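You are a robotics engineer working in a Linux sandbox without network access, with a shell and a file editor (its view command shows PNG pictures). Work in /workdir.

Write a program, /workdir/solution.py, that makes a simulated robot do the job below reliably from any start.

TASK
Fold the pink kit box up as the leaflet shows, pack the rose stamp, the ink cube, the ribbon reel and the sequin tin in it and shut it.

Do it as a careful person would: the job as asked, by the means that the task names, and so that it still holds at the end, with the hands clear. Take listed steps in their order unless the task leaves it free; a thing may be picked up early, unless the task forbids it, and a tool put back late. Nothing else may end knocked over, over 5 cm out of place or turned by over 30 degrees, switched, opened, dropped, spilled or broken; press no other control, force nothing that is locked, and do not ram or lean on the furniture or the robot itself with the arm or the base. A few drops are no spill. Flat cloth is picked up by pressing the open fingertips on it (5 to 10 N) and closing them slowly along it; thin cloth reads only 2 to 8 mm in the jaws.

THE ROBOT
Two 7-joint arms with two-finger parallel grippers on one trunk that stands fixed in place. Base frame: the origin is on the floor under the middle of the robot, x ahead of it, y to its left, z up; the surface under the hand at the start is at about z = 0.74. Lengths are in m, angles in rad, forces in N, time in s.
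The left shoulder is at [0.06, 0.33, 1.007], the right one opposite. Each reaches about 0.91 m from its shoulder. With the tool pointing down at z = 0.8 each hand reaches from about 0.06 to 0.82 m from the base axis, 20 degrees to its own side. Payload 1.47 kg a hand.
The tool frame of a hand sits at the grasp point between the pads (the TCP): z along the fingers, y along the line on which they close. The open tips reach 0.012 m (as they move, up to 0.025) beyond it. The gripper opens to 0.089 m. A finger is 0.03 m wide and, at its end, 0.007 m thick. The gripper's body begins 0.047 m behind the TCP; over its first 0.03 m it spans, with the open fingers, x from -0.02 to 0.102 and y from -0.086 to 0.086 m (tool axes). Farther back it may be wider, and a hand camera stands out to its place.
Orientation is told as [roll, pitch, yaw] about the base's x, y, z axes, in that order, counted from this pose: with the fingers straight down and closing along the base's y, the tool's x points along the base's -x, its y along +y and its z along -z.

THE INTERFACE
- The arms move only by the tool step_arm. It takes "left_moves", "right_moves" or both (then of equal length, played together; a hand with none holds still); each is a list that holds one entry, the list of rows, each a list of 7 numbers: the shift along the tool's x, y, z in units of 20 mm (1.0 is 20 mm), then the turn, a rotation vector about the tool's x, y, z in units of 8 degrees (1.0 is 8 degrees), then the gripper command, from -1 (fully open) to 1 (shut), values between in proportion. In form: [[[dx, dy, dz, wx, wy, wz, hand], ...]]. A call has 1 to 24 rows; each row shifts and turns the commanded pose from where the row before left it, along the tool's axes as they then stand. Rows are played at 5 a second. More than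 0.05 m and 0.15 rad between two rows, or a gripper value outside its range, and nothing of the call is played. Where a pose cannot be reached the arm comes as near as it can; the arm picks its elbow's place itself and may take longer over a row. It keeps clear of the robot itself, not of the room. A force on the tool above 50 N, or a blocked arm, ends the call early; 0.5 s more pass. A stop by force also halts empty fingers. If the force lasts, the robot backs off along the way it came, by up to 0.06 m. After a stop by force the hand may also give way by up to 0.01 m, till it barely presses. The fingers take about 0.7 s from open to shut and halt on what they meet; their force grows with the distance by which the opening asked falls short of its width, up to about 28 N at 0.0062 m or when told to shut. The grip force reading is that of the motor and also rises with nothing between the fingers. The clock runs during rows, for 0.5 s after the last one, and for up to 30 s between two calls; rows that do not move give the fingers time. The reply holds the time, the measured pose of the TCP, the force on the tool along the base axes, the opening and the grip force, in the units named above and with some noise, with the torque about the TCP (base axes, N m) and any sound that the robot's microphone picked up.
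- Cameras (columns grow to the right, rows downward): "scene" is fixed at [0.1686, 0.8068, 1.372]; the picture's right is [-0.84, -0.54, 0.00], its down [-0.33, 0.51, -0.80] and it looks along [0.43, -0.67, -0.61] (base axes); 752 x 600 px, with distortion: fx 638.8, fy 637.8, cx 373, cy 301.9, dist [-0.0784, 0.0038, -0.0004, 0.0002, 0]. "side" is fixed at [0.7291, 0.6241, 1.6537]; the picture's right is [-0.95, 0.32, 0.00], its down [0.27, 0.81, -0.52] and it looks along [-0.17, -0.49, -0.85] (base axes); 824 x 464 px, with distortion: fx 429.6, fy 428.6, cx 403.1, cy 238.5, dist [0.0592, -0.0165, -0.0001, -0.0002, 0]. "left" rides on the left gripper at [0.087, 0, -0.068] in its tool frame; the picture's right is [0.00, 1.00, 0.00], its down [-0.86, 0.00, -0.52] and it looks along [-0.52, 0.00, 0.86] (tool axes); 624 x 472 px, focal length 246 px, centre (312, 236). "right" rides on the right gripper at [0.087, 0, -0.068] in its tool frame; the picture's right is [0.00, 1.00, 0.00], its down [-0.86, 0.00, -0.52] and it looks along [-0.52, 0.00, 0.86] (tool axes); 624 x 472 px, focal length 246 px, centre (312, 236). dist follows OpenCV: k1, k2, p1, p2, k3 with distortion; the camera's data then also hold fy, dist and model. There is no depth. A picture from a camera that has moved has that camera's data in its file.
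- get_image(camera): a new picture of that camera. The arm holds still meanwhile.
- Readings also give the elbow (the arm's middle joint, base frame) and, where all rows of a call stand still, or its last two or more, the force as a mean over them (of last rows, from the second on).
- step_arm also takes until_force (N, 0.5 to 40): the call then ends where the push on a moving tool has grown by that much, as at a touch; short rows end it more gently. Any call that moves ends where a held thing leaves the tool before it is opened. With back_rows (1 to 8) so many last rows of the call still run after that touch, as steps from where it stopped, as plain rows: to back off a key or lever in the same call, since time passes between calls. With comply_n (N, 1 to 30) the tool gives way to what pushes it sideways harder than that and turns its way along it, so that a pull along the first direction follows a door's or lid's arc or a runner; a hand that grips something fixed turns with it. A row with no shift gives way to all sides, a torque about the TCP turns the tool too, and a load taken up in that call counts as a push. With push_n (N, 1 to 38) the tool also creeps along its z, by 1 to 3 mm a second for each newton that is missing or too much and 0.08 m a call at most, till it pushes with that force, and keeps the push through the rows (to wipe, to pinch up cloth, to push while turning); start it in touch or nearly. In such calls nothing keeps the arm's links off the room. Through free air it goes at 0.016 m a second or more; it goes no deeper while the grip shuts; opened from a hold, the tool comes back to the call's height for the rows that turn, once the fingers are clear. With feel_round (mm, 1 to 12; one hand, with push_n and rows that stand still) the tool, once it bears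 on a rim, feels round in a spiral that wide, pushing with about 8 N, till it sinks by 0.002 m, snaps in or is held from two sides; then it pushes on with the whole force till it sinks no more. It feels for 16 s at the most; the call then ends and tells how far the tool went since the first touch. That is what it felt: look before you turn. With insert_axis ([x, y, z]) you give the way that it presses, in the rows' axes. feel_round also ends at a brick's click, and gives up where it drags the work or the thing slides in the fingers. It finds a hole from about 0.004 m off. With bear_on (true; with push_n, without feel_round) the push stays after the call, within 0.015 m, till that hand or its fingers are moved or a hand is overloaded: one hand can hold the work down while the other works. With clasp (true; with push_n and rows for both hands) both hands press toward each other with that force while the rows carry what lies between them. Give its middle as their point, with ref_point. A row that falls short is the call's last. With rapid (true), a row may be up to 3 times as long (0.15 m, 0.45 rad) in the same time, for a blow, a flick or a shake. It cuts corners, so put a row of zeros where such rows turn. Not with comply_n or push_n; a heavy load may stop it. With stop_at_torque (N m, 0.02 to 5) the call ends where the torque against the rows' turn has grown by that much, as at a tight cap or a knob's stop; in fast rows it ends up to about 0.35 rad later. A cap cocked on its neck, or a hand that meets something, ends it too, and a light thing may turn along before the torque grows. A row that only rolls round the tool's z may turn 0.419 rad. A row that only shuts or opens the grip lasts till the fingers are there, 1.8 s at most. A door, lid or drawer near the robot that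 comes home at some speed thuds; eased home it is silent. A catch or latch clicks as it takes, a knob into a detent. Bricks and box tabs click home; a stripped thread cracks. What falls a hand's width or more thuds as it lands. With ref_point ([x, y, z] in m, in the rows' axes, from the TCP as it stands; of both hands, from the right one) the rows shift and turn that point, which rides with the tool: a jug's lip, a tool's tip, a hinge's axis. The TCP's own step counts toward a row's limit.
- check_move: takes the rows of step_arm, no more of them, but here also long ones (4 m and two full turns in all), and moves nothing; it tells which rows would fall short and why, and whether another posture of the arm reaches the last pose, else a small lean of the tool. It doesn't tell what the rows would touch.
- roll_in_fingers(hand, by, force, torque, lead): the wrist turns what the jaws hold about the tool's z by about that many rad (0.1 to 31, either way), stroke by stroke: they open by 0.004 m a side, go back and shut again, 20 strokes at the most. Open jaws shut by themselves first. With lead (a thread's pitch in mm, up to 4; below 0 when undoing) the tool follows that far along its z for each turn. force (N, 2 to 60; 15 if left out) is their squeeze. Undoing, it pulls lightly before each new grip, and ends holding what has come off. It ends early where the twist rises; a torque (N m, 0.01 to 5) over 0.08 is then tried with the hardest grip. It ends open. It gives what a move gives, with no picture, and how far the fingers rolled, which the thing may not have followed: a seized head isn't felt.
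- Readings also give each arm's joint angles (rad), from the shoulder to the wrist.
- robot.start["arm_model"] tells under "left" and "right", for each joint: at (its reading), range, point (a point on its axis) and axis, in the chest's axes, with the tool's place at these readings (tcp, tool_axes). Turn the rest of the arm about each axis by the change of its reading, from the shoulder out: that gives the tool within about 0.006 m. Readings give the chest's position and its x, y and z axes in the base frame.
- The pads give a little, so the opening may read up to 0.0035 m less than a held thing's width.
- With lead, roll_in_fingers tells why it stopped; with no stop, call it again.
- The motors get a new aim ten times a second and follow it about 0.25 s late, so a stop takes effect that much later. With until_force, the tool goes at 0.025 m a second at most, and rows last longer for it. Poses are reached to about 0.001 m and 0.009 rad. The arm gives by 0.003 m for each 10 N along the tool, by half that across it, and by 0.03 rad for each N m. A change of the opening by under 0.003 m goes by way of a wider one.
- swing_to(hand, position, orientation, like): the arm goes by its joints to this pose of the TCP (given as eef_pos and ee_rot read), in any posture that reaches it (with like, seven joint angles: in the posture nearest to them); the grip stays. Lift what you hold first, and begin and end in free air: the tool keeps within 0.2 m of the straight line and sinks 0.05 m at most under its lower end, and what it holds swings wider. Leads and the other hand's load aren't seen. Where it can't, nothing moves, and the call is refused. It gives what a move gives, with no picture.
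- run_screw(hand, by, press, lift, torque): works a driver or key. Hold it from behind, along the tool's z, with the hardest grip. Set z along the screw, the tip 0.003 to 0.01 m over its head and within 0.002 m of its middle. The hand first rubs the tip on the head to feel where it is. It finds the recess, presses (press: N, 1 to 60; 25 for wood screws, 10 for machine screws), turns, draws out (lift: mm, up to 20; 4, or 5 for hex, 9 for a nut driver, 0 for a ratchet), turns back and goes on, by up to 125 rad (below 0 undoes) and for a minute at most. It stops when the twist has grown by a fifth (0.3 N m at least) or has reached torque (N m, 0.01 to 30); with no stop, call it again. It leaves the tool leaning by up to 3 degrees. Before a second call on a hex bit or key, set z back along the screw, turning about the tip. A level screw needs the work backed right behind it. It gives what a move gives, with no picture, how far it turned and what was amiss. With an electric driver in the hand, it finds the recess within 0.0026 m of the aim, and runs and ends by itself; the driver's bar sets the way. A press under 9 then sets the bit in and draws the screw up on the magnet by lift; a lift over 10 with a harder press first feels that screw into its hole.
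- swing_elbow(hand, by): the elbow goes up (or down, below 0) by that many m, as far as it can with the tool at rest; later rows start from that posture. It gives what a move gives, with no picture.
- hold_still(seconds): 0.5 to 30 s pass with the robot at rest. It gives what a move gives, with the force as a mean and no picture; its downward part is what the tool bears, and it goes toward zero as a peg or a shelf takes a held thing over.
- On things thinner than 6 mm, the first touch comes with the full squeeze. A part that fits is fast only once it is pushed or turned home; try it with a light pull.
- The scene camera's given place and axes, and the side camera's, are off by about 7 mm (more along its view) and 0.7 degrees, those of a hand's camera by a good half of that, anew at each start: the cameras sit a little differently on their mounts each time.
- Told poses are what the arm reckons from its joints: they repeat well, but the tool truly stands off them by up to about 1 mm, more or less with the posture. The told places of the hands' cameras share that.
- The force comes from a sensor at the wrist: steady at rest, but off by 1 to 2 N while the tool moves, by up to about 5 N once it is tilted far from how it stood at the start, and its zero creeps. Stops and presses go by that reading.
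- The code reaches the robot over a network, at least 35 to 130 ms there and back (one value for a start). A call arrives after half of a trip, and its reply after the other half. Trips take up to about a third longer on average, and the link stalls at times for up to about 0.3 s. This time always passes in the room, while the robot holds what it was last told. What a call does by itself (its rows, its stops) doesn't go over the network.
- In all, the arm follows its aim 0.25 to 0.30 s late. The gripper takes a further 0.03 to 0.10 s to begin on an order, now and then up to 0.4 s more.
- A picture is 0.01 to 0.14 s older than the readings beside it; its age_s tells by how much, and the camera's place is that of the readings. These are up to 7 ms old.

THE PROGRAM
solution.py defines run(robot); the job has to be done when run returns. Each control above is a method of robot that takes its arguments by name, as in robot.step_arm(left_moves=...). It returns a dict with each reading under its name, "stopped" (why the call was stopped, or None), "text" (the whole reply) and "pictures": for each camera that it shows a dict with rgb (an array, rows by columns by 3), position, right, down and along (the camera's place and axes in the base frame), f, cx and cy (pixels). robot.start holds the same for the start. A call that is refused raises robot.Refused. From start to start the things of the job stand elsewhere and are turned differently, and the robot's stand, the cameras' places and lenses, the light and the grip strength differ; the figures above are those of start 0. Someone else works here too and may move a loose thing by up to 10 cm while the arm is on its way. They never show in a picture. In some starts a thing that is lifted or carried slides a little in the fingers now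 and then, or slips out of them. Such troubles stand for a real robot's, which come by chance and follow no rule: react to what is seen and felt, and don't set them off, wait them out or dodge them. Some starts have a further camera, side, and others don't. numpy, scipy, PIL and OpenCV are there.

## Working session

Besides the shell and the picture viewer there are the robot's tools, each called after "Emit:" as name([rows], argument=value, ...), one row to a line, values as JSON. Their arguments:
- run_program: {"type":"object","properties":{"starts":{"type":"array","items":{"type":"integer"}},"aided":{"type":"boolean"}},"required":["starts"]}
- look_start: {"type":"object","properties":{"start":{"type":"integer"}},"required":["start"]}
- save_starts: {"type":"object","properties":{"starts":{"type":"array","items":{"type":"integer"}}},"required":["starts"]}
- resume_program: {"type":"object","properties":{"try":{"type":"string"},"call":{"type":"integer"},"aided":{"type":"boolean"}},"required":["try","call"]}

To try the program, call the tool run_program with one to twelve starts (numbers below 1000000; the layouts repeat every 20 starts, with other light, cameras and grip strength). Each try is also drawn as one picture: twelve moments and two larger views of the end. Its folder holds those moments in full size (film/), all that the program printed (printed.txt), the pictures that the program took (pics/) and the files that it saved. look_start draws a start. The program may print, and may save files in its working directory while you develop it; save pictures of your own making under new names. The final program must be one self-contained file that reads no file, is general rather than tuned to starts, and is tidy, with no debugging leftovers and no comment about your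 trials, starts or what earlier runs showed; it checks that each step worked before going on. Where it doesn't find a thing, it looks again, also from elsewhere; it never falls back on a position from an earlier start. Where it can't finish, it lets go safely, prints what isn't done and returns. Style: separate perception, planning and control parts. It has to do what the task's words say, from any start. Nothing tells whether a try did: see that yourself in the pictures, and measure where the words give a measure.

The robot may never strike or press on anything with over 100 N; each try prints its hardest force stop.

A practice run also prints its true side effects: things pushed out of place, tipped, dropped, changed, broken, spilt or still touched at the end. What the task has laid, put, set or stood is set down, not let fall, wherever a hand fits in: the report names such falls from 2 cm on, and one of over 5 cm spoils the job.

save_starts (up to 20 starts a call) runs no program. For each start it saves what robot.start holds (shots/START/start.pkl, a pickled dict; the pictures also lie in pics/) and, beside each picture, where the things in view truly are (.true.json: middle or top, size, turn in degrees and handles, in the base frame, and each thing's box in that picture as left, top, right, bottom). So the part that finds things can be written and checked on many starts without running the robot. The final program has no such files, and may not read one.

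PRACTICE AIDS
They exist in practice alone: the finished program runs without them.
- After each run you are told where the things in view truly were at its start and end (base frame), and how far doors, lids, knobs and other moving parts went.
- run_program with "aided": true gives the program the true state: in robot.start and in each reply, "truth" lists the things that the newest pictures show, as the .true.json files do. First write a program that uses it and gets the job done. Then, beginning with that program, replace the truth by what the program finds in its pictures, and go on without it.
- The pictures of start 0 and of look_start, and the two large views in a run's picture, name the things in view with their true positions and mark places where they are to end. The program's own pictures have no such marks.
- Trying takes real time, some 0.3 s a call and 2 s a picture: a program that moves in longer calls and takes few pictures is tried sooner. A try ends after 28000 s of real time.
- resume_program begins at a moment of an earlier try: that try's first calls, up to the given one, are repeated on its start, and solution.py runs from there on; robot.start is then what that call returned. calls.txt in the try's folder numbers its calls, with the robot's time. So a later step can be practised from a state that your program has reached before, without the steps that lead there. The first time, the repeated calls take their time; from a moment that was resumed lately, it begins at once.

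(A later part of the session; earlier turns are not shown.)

```bash
cd /workdir && cat src/c3_plan.py
```

```text
# =============================================================================
# Planning: ways through the room, grasps and places (base frame)
# =============================================================================

def roll_of(hand, pose):
    """How far the wrist has turned the camera from the arm's own heading."""
    return wrap(heading(pose.axes[:, 0]) - heading(pose.tcp - shoulder(hand)))


def reachable(hand, pose):
    return abs(roll_of(hand, pose)) < 145 and min(spare_reach(hand, shifted(pose, z * Z)) for z in (0, 80)) > 8


def clearance(pose, points):
    """About how far the hand is from the nearest of the points, up to 30 mm."""
    local = (points - pose.tcp) @ pose.axes
    local = local[np.abs(local[:, :2]).max(axis=1) < 150, None]
    low, high = hand_boxes(pose.gap).swapaxes(0, 1)
    return np.maximum(low - local, local - high).max(axis=-1).min(initial=30)


def lift_needed(pose, points, margin, load=()):
    """How far the hand and its load must rise to be above all the points by the margin."""
    local = (points[np.abs(points - pose.tcp)[:, :2].max(axis=1) < 170] - pose.tcp) @ pose.axes
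    low, high = np.array([*hand_boxes(pose.gap), *load]).swapaxes(0, 1)
    enter, leave = crossing(local[:, None], -Z @ pose.axes, low - margin, high + margin)
    return leave[enter < leave].max(initial=0)


def lookout(edge, hand, y=320, z=230, camera=90):
    """A pose over the hand's own half of the table."""
    side = SIDES[hand]
    return edge.pose(tip_pose([100, side * y, z], hand_axes(turn(Z, side * camera) @ X), OPEN))


def wrist_turn(hand, start, end):
    """Poses, a row apart, that turn the hand from one attitude to another the way round that its wrist allows."""
    middle = between(start, end, 2)[0]
    rolls = [roll_of(hand, start), roll_of(hand, end)]
    if np.ptp(rolls) > 150:
        middle = middle._replace(axes=hand_axes(turn(Z, heading(middle.tcp - shoulder(hand)) + np.mean(rolls)) @ X))
    return subdivide(start, [middle, end], np.inf)


def plan_route(scene, hand, start, end, cruise, held=None):
    """Poses from straight over start to straight over end. A held thing goes round what is high, so as to stay low."""
    points, load = (scene.obstacles(but=held.name), [held.load]) if held else (scene.obstacles(), [])
    turning = wrist_turn(hand, start, end)

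    def route(vias, turn_first):
        corners = np.array([start.tcp, *map(scene.frame.to_base, vias), end.tcp]) * (X + Y)
        lengths = np.r_[0, np.cumsum(np.linalg.norm(np.diff(corners, axis=0), axis=1))]
        more = int(lengths[-1] / 22)
        poses = [start] + (turning + [end] * more if turn_first else [start] * more + turning)
        heights = np.linspace(tip_of(start)[2], tip_of(end)[2], len(poses)).clip(scene.height + cruise)
        places = np.transpose([np.interp(np.linspace(0, lengths[-1], len(poses)), lengths, c) for c in corners.T])
        poses = [pose._replace(tcp=place + (z + pose.tcp[2] - tip_of(pose)[2]) * Z) for pose, place, z in zip(poses, places, heights)]
        lifts = ndimage.maximum_filter1d([lift_needed(pose, points, 13, load) for pose in poses], 3)
        return [shifted(pose, lift * Z) for pose, lift in zip(poses, lifts)]

    def crowding(path):
        return sum(max(0, 10 - clearance(pose, scene.table.tall)) + max(0, 5 - spare_reach(hand, pose)) for pose in path)

    def cost(path):
        return crowding(path) + sum(1 + bool(held) * (tip_of(pose)[2] - scene.height) ** 2 / 1000 for pose in path)

    straight = route([], True)
    if not held and not crowding(straight):
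        return straight
    (ax, ay, _), (bx, by, _) = scene.frame.to_local([start.tcp, end.tcp])
    ways = [[], [(ax, by, 0)], [(bx, ay, 0)]] + [[(x, ay, 0), (x, by, 0)] for x in (150, 175)]
    return min((route(vias, first) for vias in ways for first in (True, False)), key=cost)


class Grasp:
    """A way to hold a thing: the hand's pose, with the pads on it, while it stands at a spot."""

    SLACK = 22.0

    def __init__(self, name, hand, pose, spot):
        self.name, self.hand, self.pose, self.spot, self.width = name, hand, pose, spot, pose.gap
        body = body_of(name, spot)
        local = (np.vstack([body, body - KINDS[name].size * Z / 2]) - pose.tcp) @ pose.axes
        self.load = local.min(axis=0), local.max(axis=0)

    def at(self, spot, gap):
        """The hand's pose while the thing stands at another spot."""
        spin = turn(Z, spot.yaw - self.spot.yaw)
        return Pose(spot.place + spin @ (self.pose.tcp - self.spot.place), spin @ self.pose.axes, gap)


def plan_grasp(scene, name):
    """The grasp within reach that is most upright and has room for the hand."""
    kind, spot = KINDS[name], scene.things[name]
    hand = "left" if spot.place[1] > 0 else "right"
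    points = np.vstack([scene.obstacles(but=name), scene.table.tall])
    options = []
    for angle, tilt in product(range(0, 360, 90 if kind.symmetry else 15), range(-40, 41, 5)):
        axes = turn(Z, spot.yaw + angle) @ hand_axes(X, tilt)
        pose = tip_pose(spot.place + (5 + FINGER_HALF_WIDTH * abs(sin(tilt))) * Z, axes, kind.size[0 if angle % 180 else 1])
        if reachable(hand, pose):
            room = clearance(pose._replace(gap=pose.gap + Grasp.SLACK), points)
            options.append((abs(tilt) + 0.04 * abs(heading(axes[:, 0])) + 0.5 * pose.gap + 3 * max(0, 14 - room), room, pose))
    if not options or (best := min(options, key=lambda option: option[0]))[1] < -3:
        raise Trouble(f"the hand cannot get at the {name}")
    return Grasp(name, hand, best[2], spot)


def plan_slot(scene, grasp, within):
    """The free spot in the box, within so many mm of the thing's own corner, where the hand can set it down; or None."""
    kind, frame, points = KINDS[grasp.name], scene.frame, scene.obstacles(but=grasp.name)
    square = frame.yaw + (0 if kind.symmetry else grasp.spot.yaw - heading(grasp.pose.axes[:, 0]))
    places = grid((-48, -48), (49, 49), 3.0, CARD).reshape(-1, 3)
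    distances = np.linalg.norm(places[:, :2] - kind.corner, axis=1)
    options = []
    for yaw in square + np.arange(0, 360, 360 / (kind.symmetry or 4)):
        pose = grasp.at(Spot(frame.to_base([*kind.corner, CARD]), yaw), grasp.width)
        if reachable(grasp.hand, pose):
            toward_other_arm = max(0, SIDES[grasp.hand] * pose.axes[1, 2])
            awkward = 0.06 * abs(roll_of(grasp.hand, pose)) + 30 * toward_other_arm
            options += [(distance + awkward, Spot(frame.to_base(place), yaw))
                        for place, distance in zip(places, distances) if distance < within]
    for margin, (_, spot) in product((5, 2), sorted(options, key=lambda option: option[0])):
        if scene.fits_inside(grasp.name, spot, 4) and not lift_needed(grasp.at(spot, grasp.width), points, margin, [grasp.load]):
            return spot
    return None


def plan_aside(scene, grasp, zone):
    """The nearest roomy spot on the table, off the zone, that an upright hand reaches."""
    points = np.vstack([scene.obstacles(but=grasp.name), scene.table.tall])
    places = scene.table.roomy
    places = places[(distance_in_plan(places, zone) > 35 + KINDS[grasp.name].size[0] * 0.7) & (distance_in_plan(places, points) > 60)]
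    for place in places[np.argsort(np.linalg.norm(places - grasp.spot.place, axis=1))]:
        spot = grasp.spot._replace(place=place)
        pose, upright = grasp.at(spot, OPEN), Pose(place + 15 * X, hand_axes(X), OPEN)
        if reachable(grasp.hand, pose) and reachable(grasp.hand, upright) and clearance(pose, points) > 10:
            return spot
    raise Trouble(f"there is no free place for the {grasp.name}")


# =============================================================================
# Planning: bringing the blank to the table's edge, where its near panels overhang
# =============================================================================

FROM_EDGE = 95.0
WORK_ZONE = np.array([(-136, -200), (-40, -255), (40, -255), (180, -165), (180, 165), (130, 300), (65, 360), (-136, 360)], float)


def shove_frames(frame, goal, count):
    """The blank's frames on its way to the goal, as it turns about its middle."""
    middle, frames = 80 * Y, []
    for t in np.linspace(0, 1, count):
        step = Frame(0 * Z, frame.yaw + t * (goal.yaw - frame.yaw), frame.lid_side)
        step.origin = (1 - t) * frame.to_base(middle) + t * goal.to_base(middle) - step.to_base(middle)
        frames.append(step)
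    return frames


def room_needed(frame, goal):
    """Points on the table that the blank passes over or the hands need for folding it."""
    flat = Shape({})
    swept = [step.to_base(flat.surface(15)) for step in shove_frames(frame, goal, 10)]
    return np.vstack([*swept, goal.to_base(flat.place("floor", fill(WORK_ZONE, 12)))])


def in_the_way(scene, zone):
    return [name for name, spot in scene.things.items() if distance_in_plan(body_of(name, spot), zone).min() < 22]


def plan_work_place(scene):
    """The place at the table's edge, between the arms, that is nearest and has the fewest things in the way."""
    edge, frame = scene.table.frame, scene.frame
    goals = [Frame(edge.to_base([FROM_EDGE, -y * frame.lid_side, 0]), edge.yaw, frame.lid_side) for y in range(10, 81, 10)]
    return min(goals, key=lambda goal: (len(in_the_way(scene, room_needed(frame, goal))), np.linalg.norm(goal.origin - frame.origin)))


def is_at(frame, goal):
    ends = np.array([-60 * Y, 280 * Y])
    return (np.abs(goal.to_local(frame.to_base(ends)) - ends) < (8, 12, 1)).all()


def plan_shove(scene, hands, goal):
    """For each hand the path of its shut fingers, in that notch of the blank's end which takes the push."""
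    frames = shove_frames(scene.frame, goal, 20)
    points = grid((-110, -160), (111, 321), 43.5, 0.0).reshape(-1, 3)
    sliding = unit((frames[10].to_base(points) - frames[9].to_base(points)) @ frames[10].axes)
    (across, along, _), moment = sliding.mean(axis=0), np.cross(points, sliding).mean(axis=0)[2]

    def weaker_push(sides):
        pushes = np.linalg.solve([[1, 1], [155, -300]], [across, moment - along * 85 * sides[0 if along > 0 else 1]])
        return min(-pushes * sides)

    def in_notch(end, side, lean, off=0.0):
        axes = hand_axes(end * Y, -lean)
        face = -side * FINGER_END * axes[:, 1] * np.sign(axes[0, 1])
        face[2] = -abs(face[2])
        return tip_pose([(80.5 + off) * side, (313 if end > 0 else -160) + off * end, 0.6], axes, 0, face)

    def strain(end, side, lean):
        pose = frames[0].pose(in_notch(end, side, lean, 7))
        short = max(0, 12 - spare_reach(hands[end], shifted(pose, 60 * Z)))
        return lean + 20 * short + max(0, 5 - clearance(pose, scene.table.tall))

    paths = {}
    for end, side in zip((-1, 1), max(product((1, -1), repeat=2), key=weaker_push)):
        pose = partial(in_notch, end, side, min(range(0, 41, 4), key=partial(strain, end, side)))
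        paths[hands[end]] = ([frames[0].pose(pose(off)) for off in (7, 3)] + [step.pose(pose()) for step in frames]
                             + [goal.pose(pose(off)) for off in (0, 0, 7)])
    return paths


# =============================================================================
# Planning: the strokes that fold the card (box frame)
#
# An end is -1 for the hand at the front wall and 1 for the hand at the lid.
# Card springs back by nearly half, so each crease is bent well past its angle.
# =============================================================================

Hold = namedtuple("Hold", "x y gap lean force")
Station = namedtuple("Station", "end hold x y camera")  # the working hand, the other's hold, and where to look from
Fold = namedtuple("Fold", "station catch_at push_at bend seconds enough")

FOLDS = {
    "far side": Fold(Station(-1, Hold(-22, 65, OPEN, 18, 32), 50, -110, -Y), -10, -62, 152, 20, 80),
    "near side": Fold(Station(-1, Hold(10, 65, 55, 18, 30), -50, -110, -Y), None, -62, 152, 20, 80),
    "far wing": Fold(Station(1, Hold(-25, 162, OPEN, 22, 32), 45, 320, Y), 232, 276, 158, 15, 87),
    "near wing": Fold(Station(1, Hold(5, 162, 50, 22, 30), -45, 320, Y), None, 276, 158, 15, 87),
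    "flap": Fold(Station(1, Hold(0, 175, 60, 25, 32), 0, 340, X), 0, 0, 114, 0, 42),
}
BACK_EARS = Station(1, Hold(0, -150, OPEN, 10, 25), 0, 90, Y)
FRONT_EARS = Station(-1, Hold(0, 55, 60, 22, 32), 0, -110, -Y)
FRONT = FRONT_EARS._replace(y=-150, camera=X)
BACK = Station(1, Hold(0, -56, 50, 20, 20), 0, 340, X)


def hold_pose(station, height):
    hold, end = station.hold, -station.end
    axes = hand_axes(end * Y, 0, end * hold.lean)
    return tip_pose([hold.x, hold.y, height], axes, hold.gap, 13 * axes[:, 0])


def look_pose(station, height=110):
    return tip_pose([station.x, station.y, height], hand_axes(station.camera), OPEN)


class Stroke:
    """Poses that lay the lower edge of one open finger's pad against a panel as it turns about its crease."""

    def __init__(self, name, along, camera):
        panel = PANELS[name]
        self.out = panel.out
        self.crease = panel.hinge * (X + Y) + along * np.abs(np.cross(panel.out, Z))
        self.length = ((panel.outline - panel.hinge[:2]) @ panel.out[:2]).max()
        self.axes = hand_axes(camera, *(4 * panel.out[:2]))

    def at(self, angle, beyond, lift=0.0, gap=OPEN):
        pad = self.axes[:, 1] * np.sign(self.axes[:, 1] @ self.out) * gap / 2
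        point = self.crease + (self.length + beyond) * (self.out * cos(angle) + Z * sin(angle)) + lift * Z
        return tip_pose(point, self.axes, gap, pad)

    def prise(self, level, bend):
        """Press the pad on the flat panel's cut edge and take it up by friction, so far that it stays off the table."""
        return [shifted(self.at(a, 0, level - (a == 0)), -11 * (self.out * cos(a - 15) + 0.4 * Z * max(0, sin(a - 15))))
                for a in (0, 0, 10, 20, 30, bend)]

    def let_down(self):
        return [self.at(a, 12) for a in (24, 18, 11, 5)]

    def scoop(self, level):
        """Slide the fingertip under the edge and start it upward."""
        return [self.at(0, 6, level), self.at(0, -9, level)] + [self.at(a, -9, min(level, 0) * (1 - a / 45)) for a in (10, 20, 30)]

    def behind(self, angle, beyond):
        """Behind the rising panel, the jaws narrowing to keep off the hand that holds."""
        return self.at(angle, beyond, gap=np.interp(angle, [45, 100], [OPEN, 45]))

    def push_over(self, start, bend):
        return [self.behind(a, -9) for a in np.linspace(start, bend, 12)]

    def let_back(self, bend):
        return [self.behind(bend - back, beyond) for back, beyond in ((20, -9), (40, -2), (56, 12))]


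def ear_stroke(end, side):
    """The poses before, for and after pushing an ear in; the other finger backs its side wall."""
    out, inward = end * Y, -side * X

    def at(angle, radius=46):
        gap = radius * sin(max(angle, 90)) + np.interp(angle, [120, 158], [14, 3])
        point = vec(84 * side, 101 * end, 10) + radius * (out * cos(angle) + inward * sin(angle))
        return tip_pose(point - inward * gap / 2, hand_axes(out), gap)

    return shifted(at(0), -38 * inward), [at(a) for a in np.linspace(0, 158, 12)], [at(a) for a in (135, 110, 85, 60)]


def rising(end, angle):
    """The way along a panel that has turned up by this angle at one end of the floor."""
    return vec(0, end * cos(angle), sin(angle))


def backing(crease, slope, out, gap, lean):
    """The outer pad's lower edge behind a panel that rises from this crease at the front, so far out from it."""
    axes = hand_axes(X, 0, -lean)
    point = crease + out * rising(-1, slope) + CARD / 2 * rising(-1, slope - 90)
    return tip_pose(point, axes, gap, axes[:, 1] * max(gap, CARD) / 2)


def on_inner_wall(wall, slope, out=16, gap=0):
    """The jaws round the inner wall, which stands at this slope on the front wall at its angle."""
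    return backing(PANELS["front wall"].hinge + 58 * rising(-1, wall), slope, out, gap, min(90 - slope, 30))


ROLL_AT, PRESS_AT = 40, -58  # x of the two hands on the front wall


def rolling(wall, top, inner, lean, lag=0, out=24, off=3.5):
    """One finger behind the front wall and the other's tip on the inner wall, for these three crease angles."""
    axes, hinge, slope = hand_axes(X, 0, -lean), PANELS["front wall"].hinge, wall + top + inner
    point = 51 * rising(-1, wall) + 7 * rising(-1, wall + top) + out * rising(-1, slope) + off * rising(-1, slope - 90)
    closing, normal = -axes[:, 1], rising(-1, wall - lag + 90)
    gap = np.clip((point @ normal + 2.5) / (closing @ normal) - FINGER_END / 2, 0, OPEN)
    return tip_pose(hinge + ROLL_AT * X + point, axes, gap, closing * (gap + FINGER_END) / 2)


ROLL_UP = [(36, 2, 60, 45, 5), (48, 3, 68, 45, 5), (58, 5, 78, 45, 5), (66, 6, 86, 45, 2), (78, 6, 76, 45, -1), (90, 6, 66, 45, -5)]
ROLL_OVER = [(90, 9, 85, 45, -6), (90, 12, 105, 40, -7), (90, 14, 125, 28, -8), (90, 28, 130, 12, -7, 28), (90, 45, 125, 0, -5, 34)]


def round_front_wall(gap):
    return shifted(backing(PANELS["front wall"].hinge, 90, 21, gap, 0), vec(ROLL_AT, 2, 0))


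def over_wall_top(y, z):
    return tip_pose([PRESS_AT, y, z], hand_axes(Y, -25), 0)


def on_flap(wall, flap, gap=0, out=20):
    """The jaws round the lid's flap, for this angle of the back wall; the flap straightens as the wall rises."""
    slope = wall + np.interp(wall, [0, 90], [flap, 22])
    point = PANELS["back wall"].hinge + 219.3 * rising(1, wall) + out * rising(1, slope)
    return tip_pose(point, turn(X, slope - 90) @ hand_axes(X, -20), gap)


def on_lid(wall, lid, out, lean, gap=OPEN, off=0):
    """One fingertip on the lid's outside; with the jaws open, the other is behind the back wall."""
    axes, slope = hand_axes(X, 0, lean), wall + lid
    point = PANELS["back wall"].hinge + 51 * rising(1, wall) + out * rising(1, slope) + (CARD / 2 + off) * rising(1, slope - 90)
    return tip_pose(point, axes, gap, axes[:, 1] * (gap + FINGER_END) / 2)


def lid_ajar(angle):
    return on_lid(88, 92 - angle, 91, angle + 9.5)


UNDER_LID = [(37, 0, 290, 45, 0), (25, 0, 250, 55, 0), (20, 0, 200, 62, 0), (24, 0, 155, 65, 0)]
LID_OVER = [(40, 0, 155, 65, 0), (55, 8, 150, 58, 0), (75, 12, 140, 50, 0), (88, 18, 125, 45, 40), (89, 35, 100, 38),
            (89, 48, 86, 34), (89, 60, 86, 31), (88, 70, 86, 29.5), (88, 70, 91, 29.5)]


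def at_front(y, z, lean=10):
    """The shut fingers of the front hand, with the edge that faces the box at this place."""
    axes = hand_axes(-Y, 0, -lean)
    return tip_pose([0, y, z], axes, 0, -FINGER_HALF_WIDTH * axes[:, 0])


def tuck_stroke():
    """Turn the flap of the lid, which stands ajar, down and in over the front wall."""
    return [at_front(-64 - 43 * cos(a), 110 - 43 * sin(a) - np.interp(a, [20, 90], [13, 4])) for a in (20, 35, 50, 65, 78, 90)]
```

```bash
cd /workdir && cat src/a_head.py src/d_arms.py src/z_dbg.py; cat mk.py; cat lg
```

```text
"""Fold the pink kit box, pack four things in it and shut it.

Lengths are in mm and angles in degrees, except at the robot's interface.
"""
import re
from collections import namedtuple
from contextlib import suppress
from functools import partial
from itertools import product

import cv2
import numpy as np
from scipy import ndimage, optimize, stats
from scipy.spatial import cKDTree
from scipy.spatial.transform import Rotation


class Trouble(Exception):
    """A step did not work."""


# =============================================================================
# Geometry
# =============================================================================

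X, Y, Z = np.eye(3)


def vec(*values):
    return np.array(values, float)


def unit(v):
    return v / np.linalg.norm(v, axis=-1, keepdims=True)


def cos(angle):
    return np.cos(np.radians(angle))


def sin(angle):
    return np.sin(np.radians(angle))


def wrap(angle, period=360.0):
    return (angle + period / 2) % period - period / 2


def heading(v):
    return np.degrees(np.arctan2(v[1], v[0]))


def turn(axis, angle):
    return cv2.Rodrigues(np.radians(angle) * np.asarray(axis, float))[0]


def grid(low, high, cell, z):
    """Points on a level, x down the rows and y along the columns."""
    x, y = np.meshgrid(np.arange(low[0], high[0], cell), np.arange(low[1], high[1], cell), indexing="ij")
    return np.dstack([x, y, np.full(x.shape, z)])


def distance_in_plan(points, others):
    """How far each point is from the nearest of the others, as seen from above."""
    return cKDTree(others[:, :2]).query(points[..., :2])[0]


def crossing(start, ways, low, high):
    """Where lines enter and leave a box with these corners, in lengths of their ways."""
    a, b = (low - start) / (ways + 1e-9), (high - start) / (ways + 1e-9)
    return np.minimum(a, b).max(axis=-1), np.maximum(a, b).min(axis=-1)


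OPEN = 89.0
FINGER_HALF_WIDTH = 15.0
FINGER_END = 6.5

Pose = namedtuple("Pose", "tcp axes gap")


def tip_reach(gap):
    """How far the fingertips stand beyond the TCP; they ride on 55 mm links."""
    return np.sqrt(55.0 ** 2 - (gap / 2 - 9.0) ** 2) - 29.9


def hand_axes(camera, lean_x=0.0, lean_y=0.0):
    """Tool axes with the fingers down, the camera to one side and the wrist leant to +x, +y."""
    upright = np.column_stack([camera, np.cross(-Z, camera), -Z])
    return turn(Y, lean_x) @ turn(X, -lean_y) @ upright


def tip_pose(point, axes, gap, offset=(0, 0, 0)):
    """The pose that puts the middle of the fingertips, plus offset, on point."""
    return Pose(np.asarray(point, float) - offset - axes[:, 2] * tip_reach(gap), axes, gap)


def tip_of(pose):
    return pose.tcp + pose.axes[:, 2] * tip_reach(pose.gap)


def shifted(pose, by):
    return pose._replace(tcp=pose.tcp + by)


ROW_TURN = 7.5  # degrees a row


def twist_between(a, b):
    return Rotation.from_matrix(a.axes.T @ b.axes).as_rotvec(degrees=True)


def between(a, b, count):
    """So many even steps from one pose to another."""
    twist = twist_between(a, b)
    return [Pose(a.tcp + t * (b.tcp - a.tcp), a.axes @ turn(twist, t), a.gap + t * (b.gap - a.gap))
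            for t in np.arange(1, count + 1) / count]


def subdivide(start, poses, step):
    """The poses, with enough others between them for each to be one row from the last."""
    path = []
    for a, b in zip([start] + list(poses), poses):
        rows = max(np.linalg.norm(b.tcp - a.tcp) / step, np.linalg.norm(twist_between(a, b)) / ROW_TURN, 1)
        path += between(a, b, np.ceil(rows))
    return path


SIDES = {"left": 1, "right": -1}


def shoulder(hand):
    return vec(60, 330 * SIDES[hand], 1007)


def spare_reach(hand, pose):
    """How much farther from its shoulder the wrist could be (base frame)."""
    to_flange = pose.tcp - 247 * pose.axes[:, 2] - shoulder(hand)
    along = to_flange @ pose.axes[:, 2]
    return 648 - np.hypot(along, np.sqrt(to_flange @ to_flange - along ** 2) - 76)


class Frame:
    """The box's frame: origin on the table under its floor, y to the lid, x away from the robot.

    The blank is symmetric, so with the lid on the robot's right the frame is a mirrored one.
    """

    def __init__(self, origin, yaw, lid_side):
        self.origin, self.yaw, self.lid_side = np.array(origin, float), yaw, lid_side
        self.axes = turn(Z, yaw) @ np.diag([1.0, lid_side, 1.0])

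    def to_base(self, points):
        return np.asarray(points, float) @ self.axes.T + self.origin

    def to_local(self, points):
        return (np.asarray(points, float) - self.origin) @ self.axes

    def pose(self, pose):
        axes = self.axes @ pose.axes @ np.diag([1.0, self.lid_side, 1.0])
        return Pose(self.to_base(pose.tcp), axes, pose.gap)


# =============================================================================
# Control: the arms
# =============================================================================

TOOL_DOWN = np.diag([-1.0, 1.0, -1.0])
FAST = 35.0  # mm a row


class Arms:
    """Moves the hands through absolute poses in the base frame."""

    def __init__(self, robot):
        self.robot = robot
        self.reading = robot.start
        self.aim = {hand: self.pose(hand) for hand in SIDES}
        self.unloaded = {}
        self.clicks = 0

    def pose(self, hand):
        axes = Rotation.from_euler("xyz", self.reading[hand + "_ee_rot"]).as_matrix() @ TOOL_DOWN
        gap = float(np.clip(1000 * self.reading[hand + "_finger_gap"], 0, OPEN))
        return Pose(1000 * np.array(self.reading[hand + "_eef_pos"]), axes, gap)

    def force(self, hand):
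        return np.array(self.reading[hand + "_wrist_force"])

    def _note(self, reading):
        self.reading = reading
        self.clicks += reading["text"].count("click")

    def _rows(self, hand, path):
        """The rows that lead from the hand's aim through a path of near poses."""
        rows = []
        for last, pose in zip([self.aim[hand]] + path, path):
            grip = np.clip(1 - 2 * pose.gap / OPEN, -1, 1)
            rows.append(np.r_[last.axes.T @ (pose.tcp - last.tcp) / 20, twist_between(last, pose) / 8, grip].tolist())
        return rows

    def play(self, paths, carrying=False, **options):
        """Play equally long paths, one for each hand; returns why it was stopped, or None."""
        while length := len(next(iter(paths.values()))):
            count = length % 24 or 24
            moves = {hand + "_moves": [self._rows(hand, path[:count])] for hand, path in paths.items()}
            self._note(self.robot.step_arm(**moves, **options))
            stopped = self.reading["stopped"]
            if row := re.search(r"row (\d+)", stopped or ""):
                count = int(np.clip(int(row[1]), 1, count))
            if "out of reach" in self.reading["text"]:
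                stopped = stopped or "a pose was out of reach"
            for hand, path in paths.items():
                self.aim[hand] = self.pose(hand)._replace(gap=path[count - 1].gap) if stopped else path[count - 1]
            if stopped and (carrying or "left the tool" not in stopped):
                return stopped
            # Card that slides off a finger also counts as a thing leaving the tool: catch up and go on.
            paths = {hand: (between(self.aim[hand], path[count - 1], 3) if stopped else []) + path[count:]
                     for hand, path in paths.items()}
        return None

    def move(self, hand, poses, step=FAST, settle=0, **options):
        """Go through the poses and rest for some rows; returns why it was stopped, or None."""
        return self.play({hand: subdivide(self.aim[hand], poses, step) + [poses[-1]] * settle}, **options)

    def go(self, hand, poses, step=FAST, settle=0, **options):
        """A move that has to arrive."""
        self.together({hand: poses}, step, settle, **options)

    def together(self, poses, step=FAST, settle=0, **options):
        """Take each hand through its poses, all at once; they have to arrive."""
        paths = {hand: subdivide(self.aim[hand], poses[hand], step) for hand in poses}
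        rows = max(map(len, paths.values())) + settle
        stopped = self.play({hand: path + path[-1:] * (rows - len(path)) for hand, path in paths.items()}, **options)
        if stopped:
            raise Trouble(stopped)

    def wait(self, seconds):
        if seconds:
            self._note(self.robot.hold_still(seconds=seconds))

    def touch(self, hand, by, force, step=2.0):
        """Shift until the push has grown by force; tells whether it did."""
        return self.move(hand, [shifted(self.aim[hand], by)], step, until_force=force) is not None

    def grip(self, hand, gap):
        self.move(hand, [self.aim[hand]._replace(gap=gap)], settle=2)
        return self.pose(hand).gap

    def give(self, hand, force):
        """How far past its place the hand must aim to press down with this force; a loaded wrist also gives outward."""
        outward = unit((self.aim[hand].tcp - shoulder(hand)) * (X + Y))
        return -force * (0.4 * Z + 0.25 * outward)

    def bear_down(self, hand, force, air):
        """Come down through air mm, press without dragging, and keep the push while the other hand works."""
        zero = self.force(hand)
        near = shifted(self.aim[hand], -air * Z)
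        self.go(hand, [near, shifted(near, self.give(hand, force))], 3.0)
        for _ in range(3):
            drag = (self.force(hand) - zero) * (X + Y)
            self.move(hand, [shifted(self.aim[hand], 0.8 * drag)], 2.0, 2, push_n=force, bear_on=True,
                      insert_axis=(near.axes.T @ -Z).tolist())
            if np.linalg.norm((self.force(hand) - zero)[:2]) < 2.0:
                break
        self.unloaded[hand] = near

    def lift(self, hand, height):
        """Raise the fingertips to this z at least, first easing off any push."""
        poses = [self.unloaded.pop(hand)] if hand in self.unloaded else []
        start = (poses or [self.aim[hand]])[0]
        if height > tip_of(start)[2] + 1:
            path = subdivide(self.aim[hand], poses + [shifted(start, 4 * Z)], 5.0) if poses else []
            self.go(hand, path + [shifted(start, (height - tip_of(start)[2]) * Z)], settle=1)
            self.aim[hand] = self.pose(hand)._replace(gap=start.gap)

    def swing(self, hand, pose):
        """Go through free air into the posture with the elbow up."""
        side = SIDES[hand]
        wrist = pose.tcp - 250 * pose.axes[:, 2] - shoulder(hand)
        inward = -side * heading(wrist)
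        roll = wrap(inward + side * heading(pose.axes[:, 0]))
        stretch = (np.linalg.norm(wrist[:2]) - 400) / 200
        like = [np.radians(inward), 0.1 + 0.6 * stretch, 0, 2.1 - 0.8 * stretch, 0, 1.0, np.radians(roll)]
        self._note(self.robot.swing_to(
            hand=hand, position=(pose.tcp / 1000).tolist(), like=[float(q) for q in like],
            orientation=Rotation.from_matrix(pose.axes @ TOOL_DOWN).as_euler("xyz").tolist()))
        if self.reading["stopped"]:
            self.aim[hand] = self.pose(hand)._replace(gap=self.aim[hand].gap)
            raise Trouble(self.reading["stopped"])
        self.aim[hand] = pose._replace(gap=self.aim[hand].gap)




# ---------------- development layer ----------------
import pickle, sys, time, traceback
SH={'inner wall':'IW','wall top':'WT','front wall':'FW','back wall':'BW','lid':'LID','lid flap':'FL','left lid wing':'LW','right lid wing':'RW','left side':'LS','right side':'RS','left front ear':'LFE','right front ear':'RFE','left back ear':'LBE','right back ear':'RBE'}
FINE=()
class D: n=0; T={}; prev={}; log=[]; job=None; t=0; f=None; marks={}; out=[]
def say(*a): D.f.write(' '.join(map(str,a))+'\n'); D.f.flush()
def f1(v): return ','.join(f'{x:.1f}' for x in v)
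def tr():
    o={SH[n[13:]]:t['now'] for n,t in D.T.items() if 'now' in t and n[13:] in SH}
    return ' '.join(f'{k}={o[k]:.{int(k in FINE)}f}' for k in SH.values() if k in o and abs(o[k]-D.prev.get(k,0))>(0.25 if k in FINE else 1.4) and not D.prev.update({k:o[k]}))
def true_angle(panel,ls):
    n=panel.replace('near','left' if ls>0 else 'right').replace('far','right' if ls>0 else 'left').replace('wing','lid wing').replace('flap','lid flap')
    return D.T.get('pink kit box '+n,{}).get('now')
def spy(robot):
    class R:
        start=robot.start; Refused=robot.Refused
        def __getattr__(s,k):
            def f(**kw):
                r=getattr(robot,k)(**kw); D.n+=1; D.t=r.get('t',D.t)
                D.T.update({t['name']:t for t in r.get('truth',[])})
                for p in r.get('pictures',{}).values(): p['call']=D.n
                if k=='step_arm' and D.job.scene.frame:
                    fr=D.job.scene.frame; st=[x.name for x in traceback.extract_stack() if x.name not in('f','play','go','together','move','stroke','<lambda>','run','accomplish','<module>','w','_run_code','_run_module_as_main')][-2:]
                    A=Arms(s); A.reading=r
                    b=D.T.get('pink kit box'); b=f"b{b['centre'][0]*1000:.0f},{b['centre'][1]*1000:.0f},{b['yaw']:.0f}"+(f" tilt{b['tilt']}" if b['tilt'] else '') if b else ''
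                    if b==D.prev.get('b'): b=''
                    else: D.prev['b']=b
                    say(f' {D.n}','/'.join(st),*[f"{h[0]} {f1(fr.to_local(tip_of(A.pose(h))))} g{A.pose(h).gap:.1f} F{f1(A.force(h)@fr.axes)}" for h in SIDES if h+'_moves' in kw],b,tr())
                if k!='get_image': D.el.write(f"{D.n} {k} "+' '.join(f"{h[0]} {f1(1000*np.array(r[h+'_eef_pos']))} yaw {np.degrees(r[h+'_ee_rot'][2]):.0f} el {f1(1000*np.array(r[h+'_elbow']))} q {f1(r[h+'_joint angles'])}" for h in SIDES)+'\n'); D.el.flush()
                for l in r['text'].split('\n'):
                    if not l.startswith(('t:','left_','right_','chest','taken','stops so','hardest')) and 'joints allow' not in l and 'as was asked' not in l and l.strip(): say(f'  [{D.n}]',l[:170])
                return r
            return f
    return R()
_vi=View.__init__
def vi(s,camera,picture,gains,mount,hands):
    _vi(s,camera,picture,gains,mount,hands); s.rec=(camera,picture.get('call'),gains,mount,{h:tuple(p) for h,p in hands.items()})
View.__init__=vi
def fst(f): return f and (f.origin.copy(),f.yaw,f.lid_side)
def rec(kind,s,views,*a):
    D.log.append(dict(kind=kind,n=D.n,views=[v.rec for v in views],frame=fst(s.frame),angles=dict(s.shape.angles),firm=s.firm,things={k:tuple(v) for k,v in s.things.items()},args=a,T=dict(D.T)))
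_fit=fit_box
def fit_box(*a,**k):
    f,q=_fit(*a,**k); b=D.T.get('pink kit box')
    say(f'FIT {D.n} {f1(f.origin[:2])},{f.yaw:.1f} q{q:.2f}',f"err {f1(f.origin[:2]-1000*np.array(b['centre'][:2]))},{wrap(f.yaw-b['yaw'],180):.1f}" if b else '',tr()); return f,q
_tb,_me,_sp=Scene.follow_box,Scene.measure,Scene.spot
def tb(s,views,start=None): rec('track',s,views); return _tb(s,views,start)
def me(s,views,panel,angles,riders=()):
    rec('measure',s,views,panel,angles,riders); a=_me(s,views,panel,angles,riders); t=true_angle(panel,s.frame.lid_side)
    say(f'MEASURE {D.n} {panel} {a} true {t}')
    if TRUST and t is not None and abs(a-t)>6: say('WRONG'); s.expect({panel:t}); return t
    return a
def sp(s,views,name,within=None):
    rec('spot',s,views,name,within); ok=_sp(s,views,name,within); t=D.T.get(name)
    say(f'SPOT {D.n} {name}',(f1(s.things[name].place[:2])+(f" err {f1(s.things[name].place[:2]-1000*np.array(t['centre'][:2]))} {KINDS[name].symmetry and wrap(s.things[name].yaw-t['yaw'],360/KINDS[name].symmetry):.0f}" if t else '')) if ok else 'no')
    if TRUST and t and (not ok and len(views)==1 or ok and np.linalg.norm(s.things[name].place[:2]-1000*np.array(t['centre'][:2]))>15):
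        say('WRONG'); s.things[name]=Spot(vec(*1000*np.array(t['centre'][:2]),s.height),t['yaw']); return True
    return ok
Scene.follow_box,Scene.measure,Scene.spot=tb,me,sp
def state(j):
    s=j.scene; t=s.table
    return dict(n=D.n,t=D.t,frame=fst(s.frame),goal=fst(j.goal),angles=dict(s.shape.angles),firm=s.firm,things={k:tuple(v) for k,v in s.things.items()},table=t and {**t.__dict__,'frame':fst(t.frame)},
        holding=j.holding and tuple(j.holding),aim={h:tuple(p) for h,p in j.arms.aim.items()},unloaded={h:tuple(p) for h,p in j.arms.unloaded.items()},clicks=j.arms.clicks,gains=j.eyes.gains,mounts=j.eyes.mounts)
def restore(j,d):
    s=j.scene; D.n=d['n']; s.frame=Frame(*d['frame']); j.goal=Frame(*d['goal']); s.shape=Shape(d['angles']); s.firm=d['firm']; s.things={k:Spot(*v) for k,v in d['things'].items()}
    s.table=Table.__new__(Table); s.table.__dict__.update(d['table']); s.table.frame=Frame(*d['table']['frame']); j.holding=d['holding'] and Hold(*d['holding'])
    j.arms.aim={h:Pose(*p) for h,p in d['aim'].items()}; j.arms.unloaded={h:Pose(*p) for h,p in d['unloaded'].items()}; j.arms.clicks=d['clicks']; j.eyes.gains=d['gains']; j.eyes.mounts=d['mounts']
_print=print
def print(*a): say('PRINT',D.n,*a); _print(D.n,*a)
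def run(robot):
    D.f=open('log.txt','w'); D.el=open('elbow.txt','w'); r=spy(robot); r.start.setdefault('pictures',{}); job=D.job=Job(r); first=0
    if RESUME:
        import base64,zlib
        first,d=min(pickle.loads(zlib.decompress(base64.b64decode(RESUME))),key=lambda e:abs(e[1]['t']-robot.start['t']) if 't' in e[1] else min(np.linalg.norm(e[1]['aim'][h][0]-job.arms.pose(h).tcp) for h in SIDES)); restore(job,d)
    try:
        for i,(what,step) in list(enumerate(job.steps()))[first:LAST]:
            say(f'STEP {i} {what} call {D.n} t {D.t:.0f}'); D.marks[i]=state(job)
            if not accomplish(job,what,step,(Trouble,robot.Refused)): print('GAVE UP',what); break
        else: print('DONE',f't {D.t:.0f}')
    except Exception: print(traceback.format_exc()[-600:])
    finally: pickle.dump((D.log,D.marks),open('log.pkl','wb'))
"""mk.py final | mk.py [trust] [last=N] [from=RUN:STEP]"""
import sys,glob,pickle,zlib,base64,subprocess
A=dict((a.split('=')+[1])[:2] for a in sys.argv[1:])
s=''.join(open(f).read() for f in sorted(glob.glob('/workdir/src/[a-e]*.py')))
if 'final' not in A:
    R=None
    if 'from' in A:
        L=[]
        for e in A['from'].split(','):
            run,i=e.split(':')
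            for f in sorted(glob.glob(f'/workdir/runs/{run}*/log.pkl')):
                d=pickle.load(open(f,'rb'))[1].get(int(i))
                if d: L.append((int(i),d)); print(f.split('/')[-2],'resume at call',d['n'])
        R=base64.b64encode(zlib.compress(pickle.dumps(L)))
    s+=open('/workdir/src/z_dbg.py').read()+f"TRUST={'trust' in A}; LAST={A.get('last')}; RESUME={R!r}\n"
    if 'tries' in A: s=s.replace('for attempt in range(5)',f"for attempt in range({A['tries']})")
    if 'add' in A: s+=open(A['add']).read()
open('/workdir/solution.py','w').write(s); exec(compile(s,'solution.py','exec'),{}); print(len(s.split('\n')),'lines'); subprocess.run('date')
#!/bin/bash
# lg RUNprefix from to : moves without travel
f=$(ls -d /workdir/runs/$1*|head -1)/log.txt
sed -n "/^STEP $2 /,/^STEP ${3:-99} /p" $f | grep -v -E '/travel |look_around|/lift |take_station' | sed -E 's/^FIT ([0-9]+) [^ ]+ /F\1 /; s/ [a-z_]+\/([a-z_]+) / \1 /' | cut -c1-140
```

```bash
cd /workdir && cat src/b_model.py src/c2_scene.py
```

```text
def hand_boxes(gap):
    """The hand as boxes (low and high corner, tool axes): fingers, knuckles, body and, last, the camera."""
    pad, tip = gap / 2, tip_reach(gap)
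    half = [((-15, pad, tip - 12), (15, pad + 7, tip)),
            ((-15, pad, tip - 30), (15, pad + 12, tip - 12)),
            ((-16, pad, tip - 42), (16, pad + 20, tip - 30)),
            ((-18, pad, tip - 52), (18, pad + 27, tip - 42)),
            ((-20, min(pad, 25), -80), (20, pad + 43, tip - 52))]
    other = [((lo[0], -hi[1], lo[2]), (hi[0], -lo[1], hi[2])) for lo, hi in half]
    body = [((-38, -52, -300), (38, 52, -47)), ((-58, -30, -125), (-38, 30, -80)), ((38, -25, -105), (116, 25, -55))]
    return np.array(half + other + body, float)


# =============================================================================
# The blank and the things to pack
# =============================================================================

CARD = 3.0
INSIDE_MIDDLE, INSIDE_HALF = vec(0, 1.5), 71.0  # the floor that stays free of wings and flap
ACROSS = {-1: "near", 1: "far"}
ALONG = {-1: "front", 1: "back"}

Panel = namedtuple("Panel", "parent hinge out outline")


def cut_blank():
    """Each panel as it lies flat in the box's frame, with the crease that joins it to its parent."""
    panels = {}

    def add(name, parent, hinge, out, outline, both_halves=False):
        outline = np.array(outline, float)
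        if both_halves:
            outline = np.vstack([outline, outline[::-1] * (-1, 1)])
        if cv2.contourArea(outline.astype(np.float32), oriented=True) < 0:
            outline = outline[::-1]
        panels[name] = Panel(parent, hinge + CARD / 2 * Z, out, outline)

    add("floor", None, 0 * Y, Y, [(84, -89), (84, 89)], True)
    add("front wall", "floor", -89 * Y, -Y, [(85.5, -89), (85.5, -140)], True)
    add("wall top", "front wall", -140 * Y, -Y, [(81, -140), (81, -147)], True)
    add("inner wall", "wall top", -147 * Y, -Y, [(81, -147), (79, -196)], True)
    add("back wall", "floor", 89 * Y, Y, [(84, 89), (84, 140)], True)
    add("lid", "back wall", 140 * Y, Y, [(80, 140), (80, 308)], True)
    add("flap", "lid", 308 * Y, Y, [(75, 308), (63, 351)], True)
    for x, across in ACROSS.items():
        add(f"{across} tab", "inner wall", -196 * Y, -Y, np.multiply([(30, -196), (63, -196), (62, -199), (31, -199)], (x, 1)))
        add(f"{across} side", "floor", 84 * x * X, x * X, np.multiply([(84, -86), (136, -86), (136, 86), (84, 86)], (x, 1)))
        wing = [(80, 146), (95, 153), (106, 164), (115, 177), (122.5, 194), (122.5, 286), (80, 302)]
        add(f"{across} wing", "lid", 80 * x * X, x * X, np.multiply(wing, (x, 1)))
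        for y, along in ALONG.items():
            ear = [(88, 86), (134, 86), (134, 125), (124, 145), (88, 145)]
            add(f"{across} {along} ear", f"{across} side", 86 * y * Y, y * Y, np.multiply(ear, (x, y)))
    return panels


PANELS = cut_blank()


class Shape:
    """The blank with its creases bent by the given angles."""

    def __init__(self, angles):
        self.angles = angles
        self.placing = {None: (np.eye(3), 0 * Z)}
        for name, panel in PANELS.items():
            axes, shift = self.placing[panel.parent]
            bend = turn(np.cross(panel.out, Z), angles.get(name, 0.0))
            self.placing[name] = (axes @ bend, shift + axes @ (panel.hinge - bend @ panel.hinge))

    def bent(self, angles):
        return Shape({**self.angles, **angles})

    def place(self, name, flat, depth=CARD / 2):
        axes, shift = self.placing[name]
        return flat @ axes[:, :2].T + depth * axes[:, 2] + shift

    def surface(self, spacing):
        """Points spread over all panels."""
        return np.vstack([self.place(name, fill(panel.outline, spacing)) for name, panel in PANELS.items()])

    def first_hit(self, eye, points):
        """At what fraction of the way from the eye to each point the line of sight meets card."""
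        first = np.full(len(points), np.inf)
        for name, panel in PANELS.items():
            axes, shift = self.placing[name]
            start, ways = (eye - shift) @ axes, (points - eye) @ axes
            share = (CARD * (start[2] > CARD / 2) - start[2]) / (ways[:, 2] + 1e-9)
            offsets = (start[:2] + share[:, None] * ways[:, :2])[:, None] - panel.outline
            inward = (np.roll(panel.outline, -1, axis=0) - panel.outline)[:, ::-1] * (-1, 1)
            met = (share > 0) & ((offsets * inward).sum(axis=2) >= 0).all(axis=1)
            first[met] = np.minimum(first, share)[met]
        return first

    def edges(self, names, eye, spacing):
        """Points on the rims of the panels' faces toward the eye, with the ways along and off the rim."""
        parts = []
        for name in names:
            axes, shift = self.placing[name]
            points, along = rim_of(PANELS[name].outline, spacing, 3)
            face = CARD * ((eye - shift) @ axes[:, 2] > CARD / 2)
            parts.append([self.place(name, points, face), along @ axes[:, :2].T, (along[:, ::-1] * (1, -1)) @ axes[:, :2].T])
        return np.concatenate(parts, axis=1)


def rim_of(outline, spacing, margin):
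    """Points along an outline that keep a margin from its corners, and its direction at each."""
    points, along = [], []
    for a, b in zip(outline, np.roll(outline, -1, axis=0)):
        length = np.linalg.norm(b - a)
        for distance in np.linspace(margin, length - margin, max(0, int((length - 2 * margin) // spacing) + 1)):
            points.append(a + distance * (b - a) / length)
            along.append((b - a) / length)
    return np.array(points), np.array(along)


def fill(outline, spacing):
    """Points on and within a convex outline."""
    rim = rim_of(outline, spacing, 0)[0]
    middle = rim.mean(axis=0)
    rings = np.arange(1, 0.01, -spacing / np.abs(rim - middle).max())
    return np.vstack([(middle + ring * (rim - middle))[::round(1 / ring)] for ring in rings])


# rings: the look of a thing's top from its middle outward, as outer radius, red and blue over green, and brightness (logs).
# green: the radii between which its green parts tell its turn, and their angle to its length.
# gloss: how far glare may wash its colours out. limit: how unlike that look it may be. corner: its place in the box.
Kind = namedtuple("Kind", "size symmetry rings green gloss limit corner")
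KINDS = {
    "rose stamp": Kind(vec(56, 44, 22), 2, [(10.5, 0.32, 0.07, 0), (20, 0.17, -0.28, 0.05)], (11, 18, 0), 0.0, 0.10, (33, -27)),
    "ink cube": Kind(vec(34, 34, 21), 4, [(9, -0.40, -0.24, 0), (18, -0.48, -0.29, -0.1)], (15, 24, 45), 0.5, 0.14, (-39, 36)),
    "ribbon reel": Kind(vec(50, 50, 20), 0, [(18, 0.28, 0.47, 0), (24.5, 0.04, 0.04, 0.6)], None, 0.5, 0.14, (-39, -24)),
    "sequin tin": Kind(vec(41, 41, 22), 0, [(17.5, 0.09, -0.42, 0), (20.5, 0.08, -0.14, -0.1)], None, 1.0, 0.14, (36, 33)),
}


# =============================================================================
# Perception: the table and the things on it
# =============================================================================

Spot = namedtuple("Spot", "place yaw")  # of a thing: the middle of its underside and the heading of its length


def body_of(name, spot):
    """Points over a thing's top and round its sides."""
    kind = KINDS[name]
    angles = np.arange(0, 360, 15)[:, None]
    rays = X * cos(angles) + Y * sin(angles)
    rim = rays / np.abs(rays).max(axis=1, keepdims=True) if kind.symmetry else rays
    points = np.vstack([rim / 2 + Z, rim / 2 + Z / 2, rim[::2] / 4 + Z]) * kind.size
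    return points @ turn(Z, spot.yaw).T + spot.place


def roundness(tints, offsets, band, cell):
    """For each point of a grid, how well the edges within a band round it run in circles, up to 1."""
    down, right = np.gradient(cv2.GaussianBlur(tints, (0, 0), 1 / cell), cell, axis=(0, 1))
    edges = ((down + 1j * right) ** 2).sum(axis=-1)
    edges /= np.abs(edges) + 0.006 ** 2
    circles = band * np.exp(2j * np.angle(offsets)) / band.sum()
    return sum(cv2.filter2D(part(edges).astype(np.float32), -1, part(circles).astype(np.float32)) for part in (np.real, np.imag))


def unlikeness(view, kind, points, cell):
    """For each point of a grid, how unlike a thing's top its surroundings are."""
    weights = vec(1, 1, 0.5)
    colours, shown = view.from_above(points)
    tints = tint(colours) * weights
    layers = np.dstack([tints, (tints ** 2).sum(axis=-1) - 3 * shown]).astype(np.float32)
    reach = int(kind.rings[-1][0] / cell) + 2
    offsets = cell * grid((-reach, -reach), (reach + 1, reach + 1), 1, 0) @ (1, 1j, 0)
    discs = [np.clip((ring[0] - np.abs(offsets)) / cell + 0.5, 0, 1) for ring in kind.rings]
    bands = np.diff(discs, axis=0, prepend=0)
    means = np.array([cv2.filter2D(layers, -1, band / band.sum(), borderType=cv2.BORDER_CONSTANT) for band in bands])
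    spread = (means[..., 3] + 3 - (means[..., :3] ** 2).sum(axis=-1)).mean(axis=0)
    mismatch = np.inf
    for glare in np.arange(0, kind.gloss + 0.01, 0.25):
        errors = means[..., :3] - (1 - glare) * weights * np.array(kind.rings)[:, None, None, 1:]
        errors -= errors.mean(axis=0) * Z
        mismatch = np.minimum(mismatch, (errors ** 2).sum(axis=-1).mean(axis=0) + (0.04 * glare) ** 2)
    if not kind.symmetry:
        mismatch += (0.3 * (1 - roundness(tints, offsets, bands[-1], cell))) ** 2
    return np.sqrt(mismatch + 0.1 * spread)


def best_match(view, kind, points, cell):
    scores = unlikeness(view, kind, points, cell)
    return points.reshape(-1, 3)[scores.argmin()], scores.min()


def turn_of(view, kind, top):
    """The heading of a thing's length, from where the green on its top lies."""
    inner, outer, offset = kind.green
    around = grid((-outer, -outer), (outer + 0.1, outer + 0.1), 0.5, 0.0)
    green = (view.from_above(top + around)[0] @ GREEN).clip(0)
    around = around @ (1, 1j, 0)
    ring = (np.abs(around) > inner) & (np.abs(around) < outer)
    phase = np.angle(np.sum(green * ring * np.exp(1j * kind.symmetry * np.angle(around))), deg=True)
    return phase / kind.symmetry - offset


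def find_thing(views, kind, low, high, level, leniency=1.3):
    """The spot within these bounds where the thing stands on this level, or None."""
    points = grid(low, high, 2.0, level + kind.size[2])
    top, mismatch, view = min(((*best_match(view, kind, points, 2.0), view) for view in views), key=lambda m: m[1])
    if mismatch > leniency * kind.limit:
        return None
    top, _ = best_match(view, kind, grid(top - 34, top + 34, 0.5, top[2]), 0.5)
    return Spot(top - kind.size[2] * Z, turn_of(view, kind, top) if kind.symmetry else 0.0)


def find_table_edge(views, height):
    """A frame on the table's near edge, with y along it."""
    points, found = grid((120, -500), (680, 500), 2.0, height), []
    for view in views:
        colours, shown = view.from_above(points)
        wood = is_wood(colours) & shown
        floor = ~wood & shown & (pinkness(colours) < IS_CARD)
        before = ndimage.minimum_filter1d(floor, 11, axis=0, origin=5)
        after = ndimage.minimum_filter1d(wood, 7, axis=0, origin=-3)
        found.append(points[1:][before[:-1] & after[1:]])
    found = np.vstack(found)
    if len(found) < 40:
        raise Trouble("the table's edge is not in sight")
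    line = stats.siegelslopes(found[:, 0] - 1, found[:, 1])
    return Frame([line.intercept, 0, height], -np.degrees(np.arctan(line.slope)), 1)


class Table:
    """The table's edge, its bare places, and the tall and the low objects that are no part of the job."""

    CELL = 4.0

    def __init__(self, views, height, card, things):
        self.frame = find_table_edge(views, height)
        points = grid(*WORKSPACE, self.CELL, height)
        seen = [view.from_above(points) for view in views]
        bare = np.any([is_wood(colours) & shown for colours, shown in seen], axis=0)
        to_things = distance_in_plan(points, things)
        bare |= (distance_in_plan(points, card) < 10) | (to_things < 45)
        on_top = self.frame.to_local(points)[..., 0] > 12
        foreign = ndimage.binary_opening(np.any([shown for _, shown in seen], axis=0) & on_top & ~bare)
        labels = ndimage.label(foreign)[0]
        large = np.bincount(labels.ravel())[labels] * self.CELL ** 2 > 100 ** 2
        rim = foreign & ~ndimage.binary_erosion(foreign)
        self.tall = np.vstack([points[rim & large][::2] + z * Z for z in range(10, 280, 30)])
        self.low = np.vstack([points[rim & ~large & (to_things > 90)][::2] + z * Z for z in (10, 35, 60)])
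        room = self.CELL * ndimage.distance_transform_edt(ndimage.binary_closing(bare) & on_top)
        self.roomy = points[::2, ::2][room[::2, ::2] > 70]


class Scene:
    """What is known of the box, the things and the table."""

    def __init__(self):
        self.frame, self.table = None, None
        self.shape, self.firm = Shape({}), ()
        self.things = {}

    @property
    def height(self):
        return self.frame.origin[2]

    def angle(self, panel):
        return self.shape.angles.get(panel, 0.0)

    def expect(self, angles):
        self.shape = self.shape.bent(angles)

    def follow_box(self, views, start=None):
        """Update the box's frame if its outline fits nearby; tells whether it did."""
        frame, share = fit_box(views, start or self.frame, self.shape, self.firm)
        fits = share > 0.7 and frame.lid_side == self.frame.lid_side
        if fits:
            self.frame = frame
        return fits

    def track_box(self, views):
        """The same, looking all over if the box is not where it was."""
        return self.follow_box(views) or self.follow_box(views, search_box(views, self.shape, self.height))

    def measure(self, views, panel, angles, riders=()):
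        """Update a panel's angle to the one at which its edges, and those of panels that ride on it, show best."""
        support = [edge_support(views, self.frame, self.shape.bent({panel: angle}), [panel, *riders]) for angle in angles]
        self.expect({panel: float(angles[np.argmax(ndimage.gaussian_filter1d(support, 1))])})
        return self.angle(panel)

    def spot(self, views, name, within=None):
        """Update a thing's spot, looking within so many mm of the last one or all over; tells whether it was seen."""
        kind = KINDS[name]
        if within:
            found = find_thing(views, kind, self.things[name].place - within, self.things[name].place + within, self.height)
        else:
            found = find_thing(views, kind, *WORKSPACE, self.height, leniency=1.0)
        if found and np.abs(self.frame.to_local(found.place)).max() < 80:
            found = find_thing(views, kind, found.place - 40, found.place + 40, self.height + CARD) or found
        if found:
            self.things[name] = found
        return found is not None

    def fits_inside(self, name, spot, margin=0.0):
        corners = self.frame.to_local(body_of(name, spot))[:, :2]
        return np.abs(corners - INSIDE_MIDDLE).max() < INSIDE_HALF - margin

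    def obstacles(self, but=None):
        """Points on everything low that stands up from the table."""
        card = self.shape.surface(8)
        things = [body_of(name, spot) for name, spot in self.things.items() if name != but]
        return np.vstack([self.frame.to_base(card[card[:, 2] > 3 * CARD]), *things, self.table.low])
```

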